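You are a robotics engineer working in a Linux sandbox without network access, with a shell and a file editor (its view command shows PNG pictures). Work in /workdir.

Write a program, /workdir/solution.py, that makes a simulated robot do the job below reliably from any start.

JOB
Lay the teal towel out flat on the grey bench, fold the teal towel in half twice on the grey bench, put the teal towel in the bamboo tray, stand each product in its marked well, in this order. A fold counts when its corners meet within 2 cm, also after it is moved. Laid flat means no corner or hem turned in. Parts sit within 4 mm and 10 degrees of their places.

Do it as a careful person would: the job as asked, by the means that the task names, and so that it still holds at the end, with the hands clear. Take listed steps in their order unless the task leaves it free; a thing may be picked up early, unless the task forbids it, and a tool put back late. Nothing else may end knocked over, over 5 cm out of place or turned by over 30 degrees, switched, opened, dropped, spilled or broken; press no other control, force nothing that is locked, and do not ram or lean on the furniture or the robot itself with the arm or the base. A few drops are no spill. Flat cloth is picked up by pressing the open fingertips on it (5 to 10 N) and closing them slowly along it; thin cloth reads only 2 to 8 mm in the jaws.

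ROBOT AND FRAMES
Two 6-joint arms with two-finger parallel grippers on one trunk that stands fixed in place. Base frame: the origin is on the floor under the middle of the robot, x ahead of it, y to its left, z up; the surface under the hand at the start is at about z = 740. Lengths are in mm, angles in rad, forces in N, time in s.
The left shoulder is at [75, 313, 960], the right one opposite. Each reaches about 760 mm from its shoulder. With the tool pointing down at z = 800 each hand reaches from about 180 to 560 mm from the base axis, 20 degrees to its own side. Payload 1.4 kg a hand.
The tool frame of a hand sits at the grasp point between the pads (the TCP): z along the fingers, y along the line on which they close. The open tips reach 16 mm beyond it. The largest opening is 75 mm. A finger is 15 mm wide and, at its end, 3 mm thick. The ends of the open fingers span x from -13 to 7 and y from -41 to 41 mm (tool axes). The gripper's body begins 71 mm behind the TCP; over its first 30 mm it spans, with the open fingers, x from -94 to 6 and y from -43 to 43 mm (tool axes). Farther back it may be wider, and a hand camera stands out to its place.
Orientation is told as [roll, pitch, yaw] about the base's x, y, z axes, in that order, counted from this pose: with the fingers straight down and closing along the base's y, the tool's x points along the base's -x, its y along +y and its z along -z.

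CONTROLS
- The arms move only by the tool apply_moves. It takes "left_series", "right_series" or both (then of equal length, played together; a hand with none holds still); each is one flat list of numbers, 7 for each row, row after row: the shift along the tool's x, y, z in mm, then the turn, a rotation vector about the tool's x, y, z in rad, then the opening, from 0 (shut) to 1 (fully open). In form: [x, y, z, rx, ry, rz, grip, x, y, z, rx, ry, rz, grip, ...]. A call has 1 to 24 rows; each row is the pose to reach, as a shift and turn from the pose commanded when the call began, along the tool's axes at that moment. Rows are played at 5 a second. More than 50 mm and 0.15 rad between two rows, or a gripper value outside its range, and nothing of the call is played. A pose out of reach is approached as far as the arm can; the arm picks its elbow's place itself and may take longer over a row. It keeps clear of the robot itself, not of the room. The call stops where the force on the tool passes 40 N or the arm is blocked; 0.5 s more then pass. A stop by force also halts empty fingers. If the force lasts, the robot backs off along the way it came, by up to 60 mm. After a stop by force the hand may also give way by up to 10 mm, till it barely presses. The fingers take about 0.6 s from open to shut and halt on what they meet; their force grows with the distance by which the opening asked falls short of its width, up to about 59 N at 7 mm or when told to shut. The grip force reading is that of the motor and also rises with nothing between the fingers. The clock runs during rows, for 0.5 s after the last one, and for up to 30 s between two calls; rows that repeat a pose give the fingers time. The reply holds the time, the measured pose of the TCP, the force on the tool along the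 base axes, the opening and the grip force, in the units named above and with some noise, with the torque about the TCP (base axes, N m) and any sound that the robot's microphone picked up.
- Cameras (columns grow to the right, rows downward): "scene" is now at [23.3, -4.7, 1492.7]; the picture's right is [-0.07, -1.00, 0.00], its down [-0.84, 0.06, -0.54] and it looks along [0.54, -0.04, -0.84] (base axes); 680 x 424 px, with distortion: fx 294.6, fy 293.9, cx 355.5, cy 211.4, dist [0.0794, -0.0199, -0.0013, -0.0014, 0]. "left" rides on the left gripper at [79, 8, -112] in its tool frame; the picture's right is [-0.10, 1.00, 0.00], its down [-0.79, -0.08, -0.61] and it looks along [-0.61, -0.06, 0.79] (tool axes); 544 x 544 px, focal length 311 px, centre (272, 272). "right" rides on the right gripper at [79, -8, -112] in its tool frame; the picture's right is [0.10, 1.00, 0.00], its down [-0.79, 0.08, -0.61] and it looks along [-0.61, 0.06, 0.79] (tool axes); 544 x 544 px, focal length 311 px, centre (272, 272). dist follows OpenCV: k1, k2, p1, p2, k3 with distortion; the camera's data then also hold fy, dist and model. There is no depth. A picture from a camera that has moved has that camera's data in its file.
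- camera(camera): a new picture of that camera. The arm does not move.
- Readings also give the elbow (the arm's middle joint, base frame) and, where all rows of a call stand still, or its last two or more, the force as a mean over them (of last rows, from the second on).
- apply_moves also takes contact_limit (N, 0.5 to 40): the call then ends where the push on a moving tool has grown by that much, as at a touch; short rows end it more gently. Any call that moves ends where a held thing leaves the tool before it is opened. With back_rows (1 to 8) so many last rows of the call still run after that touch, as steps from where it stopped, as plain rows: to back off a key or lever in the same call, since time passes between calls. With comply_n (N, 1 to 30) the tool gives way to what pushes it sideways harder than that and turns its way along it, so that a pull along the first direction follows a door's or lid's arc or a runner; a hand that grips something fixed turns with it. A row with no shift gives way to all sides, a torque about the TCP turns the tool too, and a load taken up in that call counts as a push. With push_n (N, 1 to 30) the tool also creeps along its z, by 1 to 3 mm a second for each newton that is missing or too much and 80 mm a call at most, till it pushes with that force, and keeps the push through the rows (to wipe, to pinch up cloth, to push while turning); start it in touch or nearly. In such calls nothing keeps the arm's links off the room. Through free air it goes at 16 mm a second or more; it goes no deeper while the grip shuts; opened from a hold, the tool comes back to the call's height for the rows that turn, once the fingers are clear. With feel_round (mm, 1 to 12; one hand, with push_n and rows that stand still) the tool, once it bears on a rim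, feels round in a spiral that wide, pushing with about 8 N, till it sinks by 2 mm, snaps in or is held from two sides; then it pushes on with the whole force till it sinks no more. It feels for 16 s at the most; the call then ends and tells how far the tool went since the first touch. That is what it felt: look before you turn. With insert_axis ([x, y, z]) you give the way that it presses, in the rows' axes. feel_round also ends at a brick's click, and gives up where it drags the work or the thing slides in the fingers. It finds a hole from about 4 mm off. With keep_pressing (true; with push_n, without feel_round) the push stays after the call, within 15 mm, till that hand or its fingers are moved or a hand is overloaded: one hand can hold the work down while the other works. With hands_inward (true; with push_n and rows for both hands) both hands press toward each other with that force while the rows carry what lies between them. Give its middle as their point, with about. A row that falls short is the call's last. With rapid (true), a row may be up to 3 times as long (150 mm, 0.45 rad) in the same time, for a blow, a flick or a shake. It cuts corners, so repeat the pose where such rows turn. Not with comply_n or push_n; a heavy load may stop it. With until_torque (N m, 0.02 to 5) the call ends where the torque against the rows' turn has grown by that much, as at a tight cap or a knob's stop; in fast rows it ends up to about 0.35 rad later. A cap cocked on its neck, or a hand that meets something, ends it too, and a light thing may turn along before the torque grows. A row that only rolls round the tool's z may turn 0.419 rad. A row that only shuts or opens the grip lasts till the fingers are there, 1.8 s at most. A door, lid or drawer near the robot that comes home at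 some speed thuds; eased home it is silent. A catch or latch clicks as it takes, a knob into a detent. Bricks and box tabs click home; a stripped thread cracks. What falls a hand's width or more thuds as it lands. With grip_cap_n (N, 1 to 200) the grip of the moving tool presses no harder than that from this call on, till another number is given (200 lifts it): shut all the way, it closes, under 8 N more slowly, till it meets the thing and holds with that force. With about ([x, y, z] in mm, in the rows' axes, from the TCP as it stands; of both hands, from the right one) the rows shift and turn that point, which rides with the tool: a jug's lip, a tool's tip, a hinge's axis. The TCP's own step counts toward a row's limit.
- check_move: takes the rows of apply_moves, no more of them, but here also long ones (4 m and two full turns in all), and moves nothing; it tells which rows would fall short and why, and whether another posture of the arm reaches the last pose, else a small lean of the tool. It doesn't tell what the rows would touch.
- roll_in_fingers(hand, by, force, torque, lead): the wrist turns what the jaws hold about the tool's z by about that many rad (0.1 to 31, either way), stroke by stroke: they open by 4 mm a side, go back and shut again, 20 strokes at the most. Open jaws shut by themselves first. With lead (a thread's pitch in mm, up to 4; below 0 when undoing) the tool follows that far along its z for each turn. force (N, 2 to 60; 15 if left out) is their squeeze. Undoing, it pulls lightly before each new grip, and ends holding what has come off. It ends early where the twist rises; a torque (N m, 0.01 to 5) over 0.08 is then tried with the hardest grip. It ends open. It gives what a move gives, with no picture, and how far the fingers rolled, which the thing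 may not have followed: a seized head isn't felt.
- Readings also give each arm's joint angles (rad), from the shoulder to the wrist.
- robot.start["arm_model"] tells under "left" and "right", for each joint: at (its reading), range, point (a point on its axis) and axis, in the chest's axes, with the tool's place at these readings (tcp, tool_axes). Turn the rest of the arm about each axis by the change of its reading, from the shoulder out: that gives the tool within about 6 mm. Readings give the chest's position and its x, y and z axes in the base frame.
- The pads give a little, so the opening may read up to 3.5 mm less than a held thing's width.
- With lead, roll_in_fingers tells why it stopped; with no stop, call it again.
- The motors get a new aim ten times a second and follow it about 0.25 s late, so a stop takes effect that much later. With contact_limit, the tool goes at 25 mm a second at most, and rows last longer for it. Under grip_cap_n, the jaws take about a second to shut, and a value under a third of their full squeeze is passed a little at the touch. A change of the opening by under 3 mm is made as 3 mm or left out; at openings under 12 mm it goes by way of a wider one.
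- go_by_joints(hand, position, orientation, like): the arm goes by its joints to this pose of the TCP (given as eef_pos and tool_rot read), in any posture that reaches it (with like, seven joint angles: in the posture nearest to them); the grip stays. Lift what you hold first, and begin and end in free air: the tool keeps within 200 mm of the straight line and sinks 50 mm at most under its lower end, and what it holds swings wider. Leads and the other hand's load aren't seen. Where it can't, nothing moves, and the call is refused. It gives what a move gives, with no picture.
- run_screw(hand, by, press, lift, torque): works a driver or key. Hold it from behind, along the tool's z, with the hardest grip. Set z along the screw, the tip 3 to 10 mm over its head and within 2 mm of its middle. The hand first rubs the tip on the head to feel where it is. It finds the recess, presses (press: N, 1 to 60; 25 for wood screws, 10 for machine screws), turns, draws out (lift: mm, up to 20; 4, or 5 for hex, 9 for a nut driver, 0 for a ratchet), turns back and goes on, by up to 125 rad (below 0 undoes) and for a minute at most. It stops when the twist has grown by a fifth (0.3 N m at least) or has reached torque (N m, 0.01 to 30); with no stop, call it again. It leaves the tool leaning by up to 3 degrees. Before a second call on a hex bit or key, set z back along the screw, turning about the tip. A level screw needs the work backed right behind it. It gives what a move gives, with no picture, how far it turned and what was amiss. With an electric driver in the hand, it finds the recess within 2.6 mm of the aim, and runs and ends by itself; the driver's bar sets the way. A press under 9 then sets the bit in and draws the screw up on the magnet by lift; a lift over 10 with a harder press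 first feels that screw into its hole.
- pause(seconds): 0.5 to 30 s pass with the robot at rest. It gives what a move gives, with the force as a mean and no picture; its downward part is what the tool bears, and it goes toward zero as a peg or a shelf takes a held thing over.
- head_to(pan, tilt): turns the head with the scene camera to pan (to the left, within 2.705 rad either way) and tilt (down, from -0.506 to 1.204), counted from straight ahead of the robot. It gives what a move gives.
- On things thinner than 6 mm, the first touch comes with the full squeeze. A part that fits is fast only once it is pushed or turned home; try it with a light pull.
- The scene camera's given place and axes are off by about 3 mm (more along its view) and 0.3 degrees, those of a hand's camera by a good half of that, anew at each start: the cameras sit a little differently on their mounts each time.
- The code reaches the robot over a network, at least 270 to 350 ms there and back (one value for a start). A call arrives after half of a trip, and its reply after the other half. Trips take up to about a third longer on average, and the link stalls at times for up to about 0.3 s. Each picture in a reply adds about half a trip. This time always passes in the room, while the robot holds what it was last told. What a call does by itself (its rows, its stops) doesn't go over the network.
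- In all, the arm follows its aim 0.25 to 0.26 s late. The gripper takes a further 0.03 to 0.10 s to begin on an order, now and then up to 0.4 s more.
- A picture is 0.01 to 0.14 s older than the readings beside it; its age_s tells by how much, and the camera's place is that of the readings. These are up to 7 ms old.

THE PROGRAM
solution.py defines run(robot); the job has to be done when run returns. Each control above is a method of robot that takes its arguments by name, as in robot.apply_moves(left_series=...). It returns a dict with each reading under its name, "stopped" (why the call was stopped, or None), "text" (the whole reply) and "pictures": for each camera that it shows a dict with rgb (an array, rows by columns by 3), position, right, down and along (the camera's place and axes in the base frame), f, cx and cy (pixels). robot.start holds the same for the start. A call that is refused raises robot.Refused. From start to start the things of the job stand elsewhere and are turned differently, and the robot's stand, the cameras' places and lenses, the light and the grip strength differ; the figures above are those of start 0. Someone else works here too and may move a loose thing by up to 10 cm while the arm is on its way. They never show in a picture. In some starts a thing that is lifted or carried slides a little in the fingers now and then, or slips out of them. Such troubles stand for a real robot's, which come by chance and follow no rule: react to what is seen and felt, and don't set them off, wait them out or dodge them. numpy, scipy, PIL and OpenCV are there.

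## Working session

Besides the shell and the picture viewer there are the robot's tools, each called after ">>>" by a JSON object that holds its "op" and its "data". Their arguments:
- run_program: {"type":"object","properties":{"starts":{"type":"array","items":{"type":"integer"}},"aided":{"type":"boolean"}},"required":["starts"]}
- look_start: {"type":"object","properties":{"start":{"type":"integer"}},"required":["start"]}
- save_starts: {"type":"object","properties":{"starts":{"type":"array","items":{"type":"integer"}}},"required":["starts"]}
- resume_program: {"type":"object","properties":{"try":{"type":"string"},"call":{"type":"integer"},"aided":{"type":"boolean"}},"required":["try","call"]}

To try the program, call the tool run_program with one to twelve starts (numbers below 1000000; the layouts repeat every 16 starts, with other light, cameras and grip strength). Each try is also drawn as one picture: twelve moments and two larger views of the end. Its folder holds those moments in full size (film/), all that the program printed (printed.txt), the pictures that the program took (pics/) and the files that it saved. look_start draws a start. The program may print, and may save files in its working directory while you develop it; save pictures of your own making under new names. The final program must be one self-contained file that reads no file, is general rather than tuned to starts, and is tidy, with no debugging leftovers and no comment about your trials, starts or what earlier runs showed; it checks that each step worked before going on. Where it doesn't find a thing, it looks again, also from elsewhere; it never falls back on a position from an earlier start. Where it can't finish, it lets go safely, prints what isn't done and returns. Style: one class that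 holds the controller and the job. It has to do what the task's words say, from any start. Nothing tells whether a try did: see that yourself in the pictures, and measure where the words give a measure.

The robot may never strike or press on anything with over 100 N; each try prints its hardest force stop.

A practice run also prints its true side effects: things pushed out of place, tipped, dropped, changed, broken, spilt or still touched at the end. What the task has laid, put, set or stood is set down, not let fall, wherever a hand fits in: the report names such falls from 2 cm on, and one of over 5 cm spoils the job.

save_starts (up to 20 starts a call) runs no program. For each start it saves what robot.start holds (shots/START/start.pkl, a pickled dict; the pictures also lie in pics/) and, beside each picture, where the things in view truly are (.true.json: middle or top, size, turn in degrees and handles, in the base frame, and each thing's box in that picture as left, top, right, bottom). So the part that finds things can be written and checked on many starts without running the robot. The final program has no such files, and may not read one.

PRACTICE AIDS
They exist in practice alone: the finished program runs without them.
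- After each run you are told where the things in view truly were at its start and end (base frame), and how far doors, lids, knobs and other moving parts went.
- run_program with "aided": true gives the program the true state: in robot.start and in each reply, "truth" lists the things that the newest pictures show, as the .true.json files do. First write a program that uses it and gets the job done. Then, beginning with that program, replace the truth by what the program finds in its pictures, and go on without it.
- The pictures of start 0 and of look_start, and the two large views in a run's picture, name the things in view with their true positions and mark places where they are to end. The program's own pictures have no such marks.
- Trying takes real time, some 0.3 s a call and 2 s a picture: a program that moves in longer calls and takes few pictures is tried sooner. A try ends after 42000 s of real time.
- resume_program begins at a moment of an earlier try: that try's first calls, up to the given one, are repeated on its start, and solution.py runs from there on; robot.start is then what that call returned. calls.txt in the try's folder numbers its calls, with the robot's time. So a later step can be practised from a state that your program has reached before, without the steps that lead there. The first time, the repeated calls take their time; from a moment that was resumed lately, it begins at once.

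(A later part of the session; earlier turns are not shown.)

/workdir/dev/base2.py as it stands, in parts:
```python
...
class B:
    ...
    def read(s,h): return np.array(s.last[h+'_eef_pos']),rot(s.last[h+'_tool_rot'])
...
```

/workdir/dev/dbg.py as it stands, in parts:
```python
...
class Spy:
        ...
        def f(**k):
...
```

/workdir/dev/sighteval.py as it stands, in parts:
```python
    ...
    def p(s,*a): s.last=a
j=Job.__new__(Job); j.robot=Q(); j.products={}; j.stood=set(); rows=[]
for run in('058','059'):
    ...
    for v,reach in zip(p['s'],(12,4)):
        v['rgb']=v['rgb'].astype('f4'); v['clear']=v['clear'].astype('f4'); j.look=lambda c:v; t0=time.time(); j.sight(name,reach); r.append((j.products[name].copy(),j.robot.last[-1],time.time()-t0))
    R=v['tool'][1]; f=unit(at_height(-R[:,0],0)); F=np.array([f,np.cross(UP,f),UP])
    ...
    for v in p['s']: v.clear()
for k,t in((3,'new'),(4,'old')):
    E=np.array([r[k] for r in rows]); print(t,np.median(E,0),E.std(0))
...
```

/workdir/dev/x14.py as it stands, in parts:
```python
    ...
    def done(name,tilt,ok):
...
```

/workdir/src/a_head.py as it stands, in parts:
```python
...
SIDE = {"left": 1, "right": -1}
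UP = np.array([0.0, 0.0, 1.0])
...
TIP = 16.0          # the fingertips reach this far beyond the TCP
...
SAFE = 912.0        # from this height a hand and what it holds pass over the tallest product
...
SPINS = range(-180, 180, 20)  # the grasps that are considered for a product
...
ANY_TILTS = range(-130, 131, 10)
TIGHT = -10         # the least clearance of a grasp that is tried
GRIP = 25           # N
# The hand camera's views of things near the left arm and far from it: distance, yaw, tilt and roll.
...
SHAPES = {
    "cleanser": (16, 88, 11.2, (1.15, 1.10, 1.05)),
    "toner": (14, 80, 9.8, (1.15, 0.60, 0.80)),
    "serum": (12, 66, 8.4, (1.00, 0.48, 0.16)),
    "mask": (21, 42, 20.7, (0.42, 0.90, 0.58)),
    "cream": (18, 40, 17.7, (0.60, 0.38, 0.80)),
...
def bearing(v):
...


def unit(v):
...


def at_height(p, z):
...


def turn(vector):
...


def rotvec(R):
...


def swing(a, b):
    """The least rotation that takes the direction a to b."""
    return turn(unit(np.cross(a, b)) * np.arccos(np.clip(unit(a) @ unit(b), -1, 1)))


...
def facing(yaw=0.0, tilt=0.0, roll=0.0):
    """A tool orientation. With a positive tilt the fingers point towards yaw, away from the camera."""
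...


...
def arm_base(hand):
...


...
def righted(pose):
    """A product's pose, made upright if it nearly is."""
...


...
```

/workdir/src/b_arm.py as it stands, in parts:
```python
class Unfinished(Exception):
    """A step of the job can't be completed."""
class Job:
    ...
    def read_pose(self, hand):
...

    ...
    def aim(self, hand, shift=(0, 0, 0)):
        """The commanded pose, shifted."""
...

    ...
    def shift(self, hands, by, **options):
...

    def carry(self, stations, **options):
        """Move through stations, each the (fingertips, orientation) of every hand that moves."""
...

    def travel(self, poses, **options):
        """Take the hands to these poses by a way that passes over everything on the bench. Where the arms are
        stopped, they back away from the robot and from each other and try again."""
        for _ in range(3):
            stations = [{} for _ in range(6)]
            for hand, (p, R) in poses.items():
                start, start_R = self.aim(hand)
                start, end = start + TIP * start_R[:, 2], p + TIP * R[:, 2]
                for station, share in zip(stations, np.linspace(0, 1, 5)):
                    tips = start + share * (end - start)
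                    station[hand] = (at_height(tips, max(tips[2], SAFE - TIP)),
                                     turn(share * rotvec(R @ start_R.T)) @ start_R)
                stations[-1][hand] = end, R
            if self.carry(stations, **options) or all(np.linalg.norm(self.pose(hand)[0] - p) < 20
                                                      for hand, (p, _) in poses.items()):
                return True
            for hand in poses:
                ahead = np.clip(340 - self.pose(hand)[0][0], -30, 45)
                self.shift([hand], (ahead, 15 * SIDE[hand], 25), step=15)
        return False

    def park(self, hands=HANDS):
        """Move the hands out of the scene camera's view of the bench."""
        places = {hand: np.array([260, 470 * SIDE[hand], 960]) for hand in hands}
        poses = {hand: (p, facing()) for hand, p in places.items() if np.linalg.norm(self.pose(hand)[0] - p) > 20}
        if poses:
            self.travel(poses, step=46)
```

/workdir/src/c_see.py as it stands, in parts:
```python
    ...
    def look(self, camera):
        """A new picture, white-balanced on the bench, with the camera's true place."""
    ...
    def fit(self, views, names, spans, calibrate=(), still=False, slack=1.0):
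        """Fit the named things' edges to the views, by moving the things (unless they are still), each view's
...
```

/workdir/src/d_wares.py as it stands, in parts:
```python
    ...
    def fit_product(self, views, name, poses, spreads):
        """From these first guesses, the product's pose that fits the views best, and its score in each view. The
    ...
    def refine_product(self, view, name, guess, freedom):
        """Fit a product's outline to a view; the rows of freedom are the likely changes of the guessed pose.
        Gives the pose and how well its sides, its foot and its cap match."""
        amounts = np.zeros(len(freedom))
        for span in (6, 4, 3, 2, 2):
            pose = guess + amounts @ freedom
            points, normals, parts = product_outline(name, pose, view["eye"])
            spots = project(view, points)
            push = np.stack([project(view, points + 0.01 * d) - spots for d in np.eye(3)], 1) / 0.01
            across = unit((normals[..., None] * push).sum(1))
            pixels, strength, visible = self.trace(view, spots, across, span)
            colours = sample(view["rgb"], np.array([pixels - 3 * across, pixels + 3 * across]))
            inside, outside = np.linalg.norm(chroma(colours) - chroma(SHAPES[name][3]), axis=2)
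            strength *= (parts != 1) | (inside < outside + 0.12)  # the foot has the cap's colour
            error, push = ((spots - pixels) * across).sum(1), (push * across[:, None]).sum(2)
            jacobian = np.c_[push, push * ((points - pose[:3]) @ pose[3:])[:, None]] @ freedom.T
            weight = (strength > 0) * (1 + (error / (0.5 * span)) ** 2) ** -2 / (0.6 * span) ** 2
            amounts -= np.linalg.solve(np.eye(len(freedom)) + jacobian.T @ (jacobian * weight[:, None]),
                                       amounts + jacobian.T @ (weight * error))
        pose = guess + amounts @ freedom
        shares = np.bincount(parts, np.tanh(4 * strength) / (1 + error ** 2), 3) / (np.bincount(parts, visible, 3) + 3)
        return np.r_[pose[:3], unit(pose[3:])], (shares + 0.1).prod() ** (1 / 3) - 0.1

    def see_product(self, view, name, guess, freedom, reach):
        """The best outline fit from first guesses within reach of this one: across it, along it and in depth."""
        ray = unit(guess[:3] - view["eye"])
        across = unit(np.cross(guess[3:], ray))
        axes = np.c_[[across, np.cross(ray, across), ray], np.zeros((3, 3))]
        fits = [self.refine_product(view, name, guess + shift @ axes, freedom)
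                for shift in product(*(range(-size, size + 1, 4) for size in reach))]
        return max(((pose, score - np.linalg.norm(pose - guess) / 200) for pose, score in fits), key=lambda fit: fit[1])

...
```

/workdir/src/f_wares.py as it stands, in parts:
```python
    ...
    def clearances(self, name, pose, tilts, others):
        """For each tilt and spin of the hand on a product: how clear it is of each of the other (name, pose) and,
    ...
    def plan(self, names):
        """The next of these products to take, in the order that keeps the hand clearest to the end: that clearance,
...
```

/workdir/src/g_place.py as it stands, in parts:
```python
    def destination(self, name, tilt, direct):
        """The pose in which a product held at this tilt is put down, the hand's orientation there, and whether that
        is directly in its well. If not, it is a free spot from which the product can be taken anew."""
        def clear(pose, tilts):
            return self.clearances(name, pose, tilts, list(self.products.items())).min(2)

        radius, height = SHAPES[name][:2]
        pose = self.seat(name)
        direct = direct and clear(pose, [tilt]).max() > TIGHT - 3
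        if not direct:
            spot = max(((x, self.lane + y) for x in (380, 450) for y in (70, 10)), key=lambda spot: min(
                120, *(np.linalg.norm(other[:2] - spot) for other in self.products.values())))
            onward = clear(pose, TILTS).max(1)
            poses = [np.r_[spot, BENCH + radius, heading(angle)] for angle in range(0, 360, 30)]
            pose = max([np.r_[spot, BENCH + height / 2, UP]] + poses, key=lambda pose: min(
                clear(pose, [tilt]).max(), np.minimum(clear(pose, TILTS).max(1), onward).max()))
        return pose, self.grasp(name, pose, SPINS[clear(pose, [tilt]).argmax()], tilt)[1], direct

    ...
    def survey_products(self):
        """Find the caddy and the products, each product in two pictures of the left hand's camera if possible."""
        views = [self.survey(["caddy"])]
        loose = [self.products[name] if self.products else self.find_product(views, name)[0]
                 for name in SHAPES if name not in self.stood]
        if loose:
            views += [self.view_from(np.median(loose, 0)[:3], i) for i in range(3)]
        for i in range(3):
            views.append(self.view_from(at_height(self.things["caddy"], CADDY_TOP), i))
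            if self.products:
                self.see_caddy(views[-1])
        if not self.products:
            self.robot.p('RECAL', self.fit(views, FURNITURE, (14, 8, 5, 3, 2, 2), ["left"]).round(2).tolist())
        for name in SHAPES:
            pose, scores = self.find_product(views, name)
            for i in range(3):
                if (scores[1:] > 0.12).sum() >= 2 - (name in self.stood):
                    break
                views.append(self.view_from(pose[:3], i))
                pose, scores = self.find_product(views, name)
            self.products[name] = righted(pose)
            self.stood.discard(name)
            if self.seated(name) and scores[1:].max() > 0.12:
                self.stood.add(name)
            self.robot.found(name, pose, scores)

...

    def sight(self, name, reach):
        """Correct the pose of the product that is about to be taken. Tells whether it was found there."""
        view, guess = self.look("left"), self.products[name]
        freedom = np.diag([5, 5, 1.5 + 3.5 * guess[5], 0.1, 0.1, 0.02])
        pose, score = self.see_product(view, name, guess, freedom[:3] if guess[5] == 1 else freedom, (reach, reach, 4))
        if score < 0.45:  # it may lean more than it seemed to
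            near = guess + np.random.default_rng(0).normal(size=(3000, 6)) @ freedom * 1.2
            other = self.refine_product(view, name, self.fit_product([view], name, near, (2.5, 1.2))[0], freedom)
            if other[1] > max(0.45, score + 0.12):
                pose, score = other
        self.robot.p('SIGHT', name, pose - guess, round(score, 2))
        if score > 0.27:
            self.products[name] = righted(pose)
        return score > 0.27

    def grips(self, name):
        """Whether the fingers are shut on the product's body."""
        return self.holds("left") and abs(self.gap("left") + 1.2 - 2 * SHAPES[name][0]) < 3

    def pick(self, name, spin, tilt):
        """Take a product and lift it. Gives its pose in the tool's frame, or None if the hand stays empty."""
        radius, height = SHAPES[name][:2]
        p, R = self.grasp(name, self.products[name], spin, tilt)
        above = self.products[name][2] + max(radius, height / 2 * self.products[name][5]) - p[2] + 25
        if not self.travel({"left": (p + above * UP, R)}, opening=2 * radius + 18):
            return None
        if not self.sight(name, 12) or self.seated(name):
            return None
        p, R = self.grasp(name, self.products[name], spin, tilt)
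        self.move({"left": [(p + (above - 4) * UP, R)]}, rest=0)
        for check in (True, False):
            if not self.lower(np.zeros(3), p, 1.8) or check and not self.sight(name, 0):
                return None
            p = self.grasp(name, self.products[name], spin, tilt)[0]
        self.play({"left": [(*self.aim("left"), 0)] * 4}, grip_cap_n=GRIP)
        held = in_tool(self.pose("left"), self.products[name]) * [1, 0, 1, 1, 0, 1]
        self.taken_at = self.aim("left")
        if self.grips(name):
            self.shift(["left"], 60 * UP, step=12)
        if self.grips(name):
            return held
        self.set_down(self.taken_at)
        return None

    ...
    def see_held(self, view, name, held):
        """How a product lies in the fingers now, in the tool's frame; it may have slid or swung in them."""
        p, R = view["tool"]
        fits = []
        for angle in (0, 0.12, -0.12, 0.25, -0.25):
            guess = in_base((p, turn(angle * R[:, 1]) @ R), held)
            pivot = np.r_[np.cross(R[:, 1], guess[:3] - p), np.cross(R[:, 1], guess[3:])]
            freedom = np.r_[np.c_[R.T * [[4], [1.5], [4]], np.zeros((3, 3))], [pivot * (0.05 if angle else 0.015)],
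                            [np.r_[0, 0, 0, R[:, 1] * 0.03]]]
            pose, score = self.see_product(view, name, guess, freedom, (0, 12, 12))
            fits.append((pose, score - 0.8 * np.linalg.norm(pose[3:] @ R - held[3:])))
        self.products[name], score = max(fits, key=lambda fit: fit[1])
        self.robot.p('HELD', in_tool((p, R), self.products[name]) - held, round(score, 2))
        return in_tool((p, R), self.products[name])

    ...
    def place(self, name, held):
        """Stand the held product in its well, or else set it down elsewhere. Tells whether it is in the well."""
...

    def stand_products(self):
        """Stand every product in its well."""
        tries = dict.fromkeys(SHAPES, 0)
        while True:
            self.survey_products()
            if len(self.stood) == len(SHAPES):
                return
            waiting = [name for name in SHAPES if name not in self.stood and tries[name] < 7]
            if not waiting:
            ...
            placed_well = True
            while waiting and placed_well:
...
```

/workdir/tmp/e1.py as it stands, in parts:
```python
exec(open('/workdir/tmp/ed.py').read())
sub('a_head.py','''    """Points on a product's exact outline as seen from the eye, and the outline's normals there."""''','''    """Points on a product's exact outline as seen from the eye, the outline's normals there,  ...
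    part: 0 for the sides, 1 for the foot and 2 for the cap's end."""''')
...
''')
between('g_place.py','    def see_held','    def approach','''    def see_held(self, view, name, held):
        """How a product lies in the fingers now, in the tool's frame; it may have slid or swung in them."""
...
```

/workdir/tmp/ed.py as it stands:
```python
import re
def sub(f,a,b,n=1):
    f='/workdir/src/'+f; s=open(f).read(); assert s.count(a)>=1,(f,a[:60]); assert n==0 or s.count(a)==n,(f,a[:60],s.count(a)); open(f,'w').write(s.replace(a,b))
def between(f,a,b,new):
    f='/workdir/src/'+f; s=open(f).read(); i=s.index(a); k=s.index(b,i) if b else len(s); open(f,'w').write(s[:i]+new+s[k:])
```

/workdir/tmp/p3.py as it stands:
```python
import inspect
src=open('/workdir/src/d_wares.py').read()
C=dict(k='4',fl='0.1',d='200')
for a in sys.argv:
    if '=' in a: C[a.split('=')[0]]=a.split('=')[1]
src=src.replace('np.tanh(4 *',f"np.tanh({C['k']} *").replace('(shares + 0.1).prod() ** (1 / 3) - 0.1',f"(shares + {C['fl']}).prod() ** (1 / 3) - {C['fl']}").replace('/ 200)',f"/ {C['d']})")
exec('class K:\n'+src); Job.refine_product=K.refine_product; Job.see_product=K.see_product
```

```bash
cd /workdir; sed -i 's/^    R=v\[.tool.\]\[1\]; f=unit/    keep=j.products[name]; v=p["s"][0]; j.look=lambda c:v; j.products[name]=v["guess"]+np.r_[np.random.default_rng(len(rows)).choice([-45,45],2),0,0,0,0]; j.sight(name,12); FP.append(j.robot.last[-1]); v=p["s"][1]\n&/; s/^j=Job.__new__/FP=[]; j=Job.__new__/' dev/sighteval.py; echo 'print("FP",np.percentile(FP,[50,80,90,95,100]))' >> dev/sighteval.py
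(python3 dev/sighteval.py tmp/p3.py k=5 fl=.1 d=70 > tmp/o1.txt &  python3 dev/sighteval.py tmp/p3.py k=10 fl=.1 d=70 > tmp/o2.txt; wait); cat tmp/o1.txt tmp/o2.txt
```

```text
new [-0.12 -0.02 -0.3 ] [1.25 0.77 1.3 ]
old [-0.12 -0.1  -0.33] [1.2  0.78 1.08]
[[0.16 0.21 0.61]
 [0.21 0.36 0.64]] 0.5274503251253548
5813 eye 35 [ 0  1 -3] [-5  1  0] [ 5  0 -2] 0.73 0.72 0 0
5813 cle 376 [5 0 4] [-1  0  0] [21  1 -4] 0.28 0.36 0 0
583 cle 65 [-6  1 -1] [ 4  0 -2] [-4  0  0] 0.24 0.44 0 0
583 ton 123 [-3  0 -5] [-2  0  1] [ 6  0 -3] 0.35 0.43 0 0
583 eye 310 [-1  2  0] [ 1  1 -2] [0 0 4] 0.58 0.51 27 0
584 cle 63 [ 1 -2  1] [-1  0 -1] [1 0 0] 0.19 0.4 0 0
585 cle 31 [-1  0  1] [-1  0 -1] [0 0 0] 0.17 0.42 0 0
586 cle 55 [-1  1 -1] [ 1  0 -2] [1 0 0] 0.16 0.36 0 0
586 ser 170 [0 0 0] [-2 -1  2] [ 4  1 -3] 0.3 0.21 0 0
589 ser 48 [ 1 -1  1] [-4  0  0] [-3  0 -3] 0.48 0.57 0 0
5912 cle 50 [ 0 -2  0] [ 0 -1  2] [1 0 2] 0.2 0.45 0 0
5913 eye 33 [ 0  1 -3] [-5  1 -1] [ 5  0 -2] 0.73 0.73 0 0
5914 ser 80 [-6  1 -1] [0 0 0] [-1  0  0] 0.57 0.56 0 0
5914 cle 112 [-1  0  1] [1 0 0] [0 0 0] 0.24 0.63 0 0
593 cle 48 [-6  1 -1] [ 3  0 -2] [-3  0 -1] 0.21 0.51 0 0
597 cle 49 [0 0 0] [-1  1  2] [ 6  0 -3] 0.2 0.22 0 0
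598 cle 66 [0 0 0] [ 0  0 -1] [3 2 1] 0.16 0.24 0 0
FP [0.05 0.12 0.17 0.21 0.27]
new [-0.2  -0.07 -0.3 ] [1.41 0.83 1.48]
old [-0.12 -0.1  -0.33] [1.2  0.78 1.08]
[[0.2  0.26 0.67]
 [0.27 0.45 0.69]] 0.5182804899700617
5813 eye 35 [ 0  1 -3] [-5  1  0] [ 5  0 -2] 0.77 0.74 0 0
5813 cle 376 [5 0 4] [-1  0  0] [21  1 -4] 0.31 0.41 0 0
583 ton 123 [-3  0 -5] [-2  0  1] [ 6  0 -3] 0.39 0.51 0 0
583 eye 310 [-1  2  0] [ 1  1 -2] [0 0 4] 0.61 0.53 27 0
585 cle 31 [-1  0  1] [-1  0 -1] [0 0 0] 0.21 0.48 0 0
586 cle 55 [-1  1 -1] [ 1  0 -2] [1 0 0] 0.2 0.43 0 0
586 ser 170 [-6 -1  3] [-2 -1  2] [-2  0  0] 0.37 0.27 0 0
589 ser 48 [ 1 -1  1] [-4  0  0] [-3  0 -3] 0.57 0.62 0 0
5910 cle 128 [-5 -1  0] [ 0 -1 -2] [0 0 0] 0.44 0.52 0 0
5911 ser 68 [-2 -1 -5] [ 0 -1 -3] [-2  0 -1] 0.66 0.41 90 90
5912 cle 50 [ 0 -2  0] [ 0 -1  2] [1 0 2] 0.23 0.5 0 0
5913 eye 33 [ 0  1 -3] [-5  1 -1] [ 5  0 -2] 0.77 0.75 0 0
593 cle 48 [-6  1 -1] [ 3  0 -2] [-3  0 -1] 0.27 0.57 0 0
593 ton 89 [-6  1 -2] [-2  0 -1] [ 0  0 -2] 0.52 0.53 0 0
597 cle 49 [-4  0  4] [-1  1  2] [2 0 1] 0.23 0.28 0 0
598 cle 66 [-1 -3 -4] [ 0  0 -1] [ 2 -1 -3] 0.2 0.32 0 0
FP [0.07 0.17 0.26 0.31 0.55]
```

```bash
cd /workdir; sed -i "s#^exec('class K#src=src.replace('shares = np.bincount(parts, np.tanh','shares = (1+np.bincount(parts, np.tanh').replace('error ** 2), 3) / (','error ** 2), 3)) / (').replace('        return np.r_[pose[:3], unit(pose[3:])], (sh','        self.dbg=(shares.round(2),np.bincount(parts,visible,3))\\\\n        return np.r_[pose[:3], unit(pose[3:])], (sh')\nexec('class K#" tmp/p3.py; sed -i 's/^for k,t in/print(DBG[:8])\nfor k,t in/; s/^FP=\[\];/FP=[];DBG=[];/; s/time.time()-t0))$/time.time()-t0))\n        if name=="cleanser" and reach==12: j.refine_product(v,name,j.products[name],np.eye(6)[:3]); DBG.append(j.dbg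)/' dev/sighteval.py
(python3 dev/sighteval.py tmp/p3.py k=4 fl=.05 d=90 > tmp/o1.txt &  python3 dev/heldeval.py tmp/p3.py k=4 fl=.05 d=200 > tmp/o2.txt; wait); cat tmp/o1.txt; sed 2d tmp/o2.txt
```

```text
[(array([0.53, 0.33, 0.61]), array([72.,  4., 24.])), (array([0.58, 0.57, 0.46]), array([72., 21., 24.])), (array([0.46, 0.45, 0.41]), array([72., 21., 24.])), (array([0.62, 0.33, 0.53]), array([66.,  0., 24.])), (array([0.45, 0.33, 0.37]), array([69.,  0., 24.])), (array([0.44, 0.33, 0.33]), array([65.,  0., 24.])), (array([0.49, 0.33, 0.35]), array([65.,  0., 24.])), (array([0.52, 0.4 , 0.69]), array([72., 21., 24.]))]
new [-0.12 -0.07 -0.3 ] [0.88 0.74 1.38]
old [-0.12 -0.1  -0.33] [1.2  0.78 1.08]
[[0.31 0.38 0.61]
 [0.25 0.39 0.65]] 0.5861575320615606
5813 eye 35 [ 0  1 -3] [-5  1  0] [ 5  0 -2] 0.74 0.75 0 0
5813 cle 376 [5 0 4] [-1  0  0] [21  1 -4] 0.31 0.39 0 0
583 ton 123 [ 0  0 -3] [-2  0  1] [ 3  0 -3] 0.47 0.67 0 0
583 eye 310 [-1  2  0] [ 1  1 -2] [0 0 4] 0.59 0.52 27 0
586 ser 170 [0 0 0] [-2 -1  2] [ 4  1 -3] 0.31 0.25 0 0
589 ser 48 [ 1 -1  1] [-4  0  0] [-3  0 -3] 0.48 0.57 0 0
5913 eye 33 [ 0  1 -3] [-5  1 -1] [ 5  0 -2] 0.74 0.76 0 0
5914 ser 80 [1 0 3] [0 0 0] [ 6 -1  4] 0.57 0.43 16 0
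598 cle 66 [-3 -1 -5] [ 0  0 -1] [ 0  0 -4] 0.34 0.31 0 0
FP [0.11 0.2  0.23 0.25 0.46]
258 mean [-0.03  0.2   0.3 ] rms [1.09 0.62 0.92] p80 [1.2  0.77 0.68] tilt -0.26 1.1223769208511902 score [0.36 0.44 0.6 ] t 0.95
   580 cre 50 0 [-4  0  2] 0 1 0.45;   5813 cre 286 4 [ 3  2 -1] 4 4 0.49;   5813 cre 288 5 [ 4  1 -1] 4 4 0.46;   5813 cle 345 0 [ 3  0 -1] 1 1 0.61;   5813 cle 349 2 [ 3  0 -1] 7 5 0.63;   585 cle 39 1 [4 1 1] 0 1 0.37;   5910 eye 75 0 [-3  0  1] 0 1 0.7;   5911 mas 235 0 [-2  1  0] 1 6 0.37;   5911 mas 237 1 [-2  2  0] 1 6 0.4;   5911 mas 239 2 [0 1 0] 7 11 0.4;   5911 mas 241 3 [-1  1  0] 2 7 0.4;   5911 mas 243 4 [-1  1  0] 2 6 0.4;   5911 mas 247 5 [-2  0  1] 2 6 0.41;   5911 mas 249 6 [-3  1  1] 2 6 0.41;   5913 cre 124 0 [ 2 -1  6] 11 7 0.6;   5913 cre 126 1 [ 3 -1 10] 13 10 0.62;
```

```bash
cd /workdir; cat > tmp/e2.py <<'E'
exec(open('/workdir/tmp/ed.py').read())
sub('d_wares.py','''        shares = np.bincount(parts, np.tanh(4 * strength) / (1 + error ** 2), 3) / (np.bincount(parts, visible, 3) + 3)
        return np.r_[pose[:3], unit(pose[3:])], (shares + 0.1).prod() ** (1 / 3) - 0.1''','''        matches = np.bincount(parts, np.tanh(4 * strength) / (1 + error ** 2), 3)
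        shares = (matches + 1) / (np.bincount(parts, visible, 3) + 3)
        return np.r_[pose[:3], unit(pose[3:])], (shares + 0.05).prod() ** (1 / 3) - 0.05''')
sub('d_wares.py','''    def see_product(self, view, name, guess, freedom, reach):
        """The best outline fit from first guesses within reach of this one: across it, along it and in depth."""''','''    def see_product(self, view, name, guess, freedom, reach, cost):
        """The best outline fit from first guesses within reach of this one: across it, along it and in depth.
        Each mm that a fit lies off the guess costs it so much of its score."""''')
sub('d_wares.py','''        return max(((pose, score - np.linalg.norm(pose - guess) / 200) for pose, score in fits), key=lambda fit: fit[1])''','''        return max(((pose, score - cost * np.linalg.norm(pose - guess)) for pose, score in fits), key=lambda f: f[1])''')
sub('g_place.py','freedom, (0, 12, 12))','freedom, (0, 12, 12), 0.005)')
between('g_place.py','    def sight','    def grips','''    def sight(self, name, reach):
        """Correct the pose of the product that is about to be taken. Tells whether it is there and leans as thought."""
        view, guess = self.look("left"), self.products[name]
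        freedom = np.diag([5, 5, 1.5 + 3.5 * guess[5], 0.1, 0.1, 0.02])
        pose, score = self.see_product(view, name, guess, freedom[:3 if guess[5] == 1 else 6], (reach, reach, 4), 0.011)
        if score < 0.45 and reach > 4:  # it may lean more than it seemed to
            near = guess + np.random.default_rng(0).normal(size=(3000, 6)) @ freedom * 1.2
            other = self.refine_product(view, name, self.fit_product([view], name, near, (2.5, 1.2))[0], freedom)
            if other[1] > max(0.5, score + 0.15):
                pose, score = other
        self.robot.p('SIGHT', name, pose - guess, round(score, 2))
        if score > 0.27:
            self.products[name] = righted(pose)
        return score > 0.27 and np.linalg.norm(pose[3:] - guess[3:]) < 0.15

''')
sub('g_place.py','not self.sight(name, 0)','not self.sight(name, 4)')
sub('g_place.py','''                if (scores[1:] > 0.12).sum() >= 2 - (name in self.stood):''','''                if (scores[1:] > 0.12).sum() >= 2 - (name in self.stood) and (pose[5] > 0.99 or i == 2):''')
sub('g_place.py','''            if not direct:
                self.taken_at''','''            R = swing(R @ held[3:], pose[3:]) @ R
            if not direct:
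                self.taken_at''')
between('g_place.py','    def stand_products',None,'''    def stand(self, waiting):
        """Take one of the waiting products to its well. Gives its name, and whether all is still as it was seen."""
        clear, name, spin, tilt = self.plan(waiting)
        if clear < TIGHT:
            table = self.clearances(name, self.products[name], ANY_TILTS, list(self.products.items())).min(2)
            clear, tilt, spin = table.max(), ANY_TILTS[table.max(1).argmax()], SPINS[table.max(0).argmax()]
        self.robot.p('PLAN', name, clear, spin, tilt)
        if clear < TIGHT - 10:
            return name, False
        axis = self.products[name][3:]
        held = self.pick(name, spin, tilt)
        known = np.linalg.norm(self.products[name][3:] - axis) > 0.15 if held is None else self.place(name, held)
        self.shift(["left"], 70 * UP, step=15)
        self.robot.done(name, tilt, known)
        return name, known

    def stand_products(self):
        """Stand every product in its well."""
        tries, known = dict.fromkeys(SHAPES, 0), False
        while True:
            if not known or len(self.stood) == len(SHAPES):
                self.survey_products()
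            missing = [name for name in SHAPES if name not in self.stood]
            if not missing:
                return
            if min(tries[name] for name in missing) >= 8:
                raise Unfinished("not in its well: " + ", ".join(missing))
            name, known = self.stand([name for name in missing if tries[name] < min(map(tries.get, missing)) + 3])
            tries[name] += 1

''')
between('b_arm.py','    def travel','    def park','''    def travel(self, poses, **options):
        """Take the hands to these poses by a way that passes over everything on the bench. Where the arms are
        stopped, they back away from the robot and from each other and try again."""
        for _ in range(3):
            stations = [{} for _ in range(6)]
            for hand, (p, R) in poses.items():
                start, start_R = self.aim(hand)
                start, end = start + TIP * start_R[:, 2], p + TIP * R[:, 2]
                middle_R = halfway(start_R, R)
                if np.linalg.norm(rotvec(R @ start_R.T)) > 2:  # the short way round may pass the wrist's stop
                    middle_R = facing(bearing((start + end) / 2 - arm_base(hand)), 20)
                turns = start_R, halfway(start_R, middle_R), middle_R, halfway(middle_R, R), R
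                for station, tips, own_R in zip(stations, np.linspace(start, end, 5), turns):
                    station[hand] = at_height(tips, max(tips[2], SAFE - TIP)), own_R
                stations[-1][hand] = end, R
            self.carry(stations, **options)
            off = max(np.linalg.norm(self.tips(hand) - tips) for hand, (tips, _) in stations[-1].items())
            if 12 < off < 35:
                self.sent.update({hand: self.read_pose(hand) for hand in poses})
                self.carry(stations[-1:], **options)
            if off < 35:
                return True
            for hand in poses:
                ahead = np.clip(340 - self.pose(hand)[0][0], -30, 45)
                self.shift([hand], (ahead, 15 * SIDE[hand], 25), step=15)
        return False

''')
sub('a_head.py','''def swing(a, b):''','''def halfway(R, S):
    return turn(rotvec(S @ R.T) / 2) @ R


def swing(a, b):''')
sub('a_head.py','GRIP = 25 ','GRIP = 30 ')
E
python3 tmp/e2.py; sed -i 's/>620/>700/' dev/x14.py; python3 dev/build.py x14; grep -n "i == 2" -B3 -A4 src/g_place.py
```

```text
41-        for name in SHAPES:
42-            pose, scores = self.find_product(views, name)
43-            for i in range(3):
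44:                if (scores[1:] > 0.12).sum() >= 2 - (name in self.stood) and (pose[5] > 0.99 or i == 2):
45-                    break
46-                views.append(self.view_from(pose[:3], i))
47-                pose, scores = self.find_product(views, name)
48-            self.products[name] = righted(pose)
```

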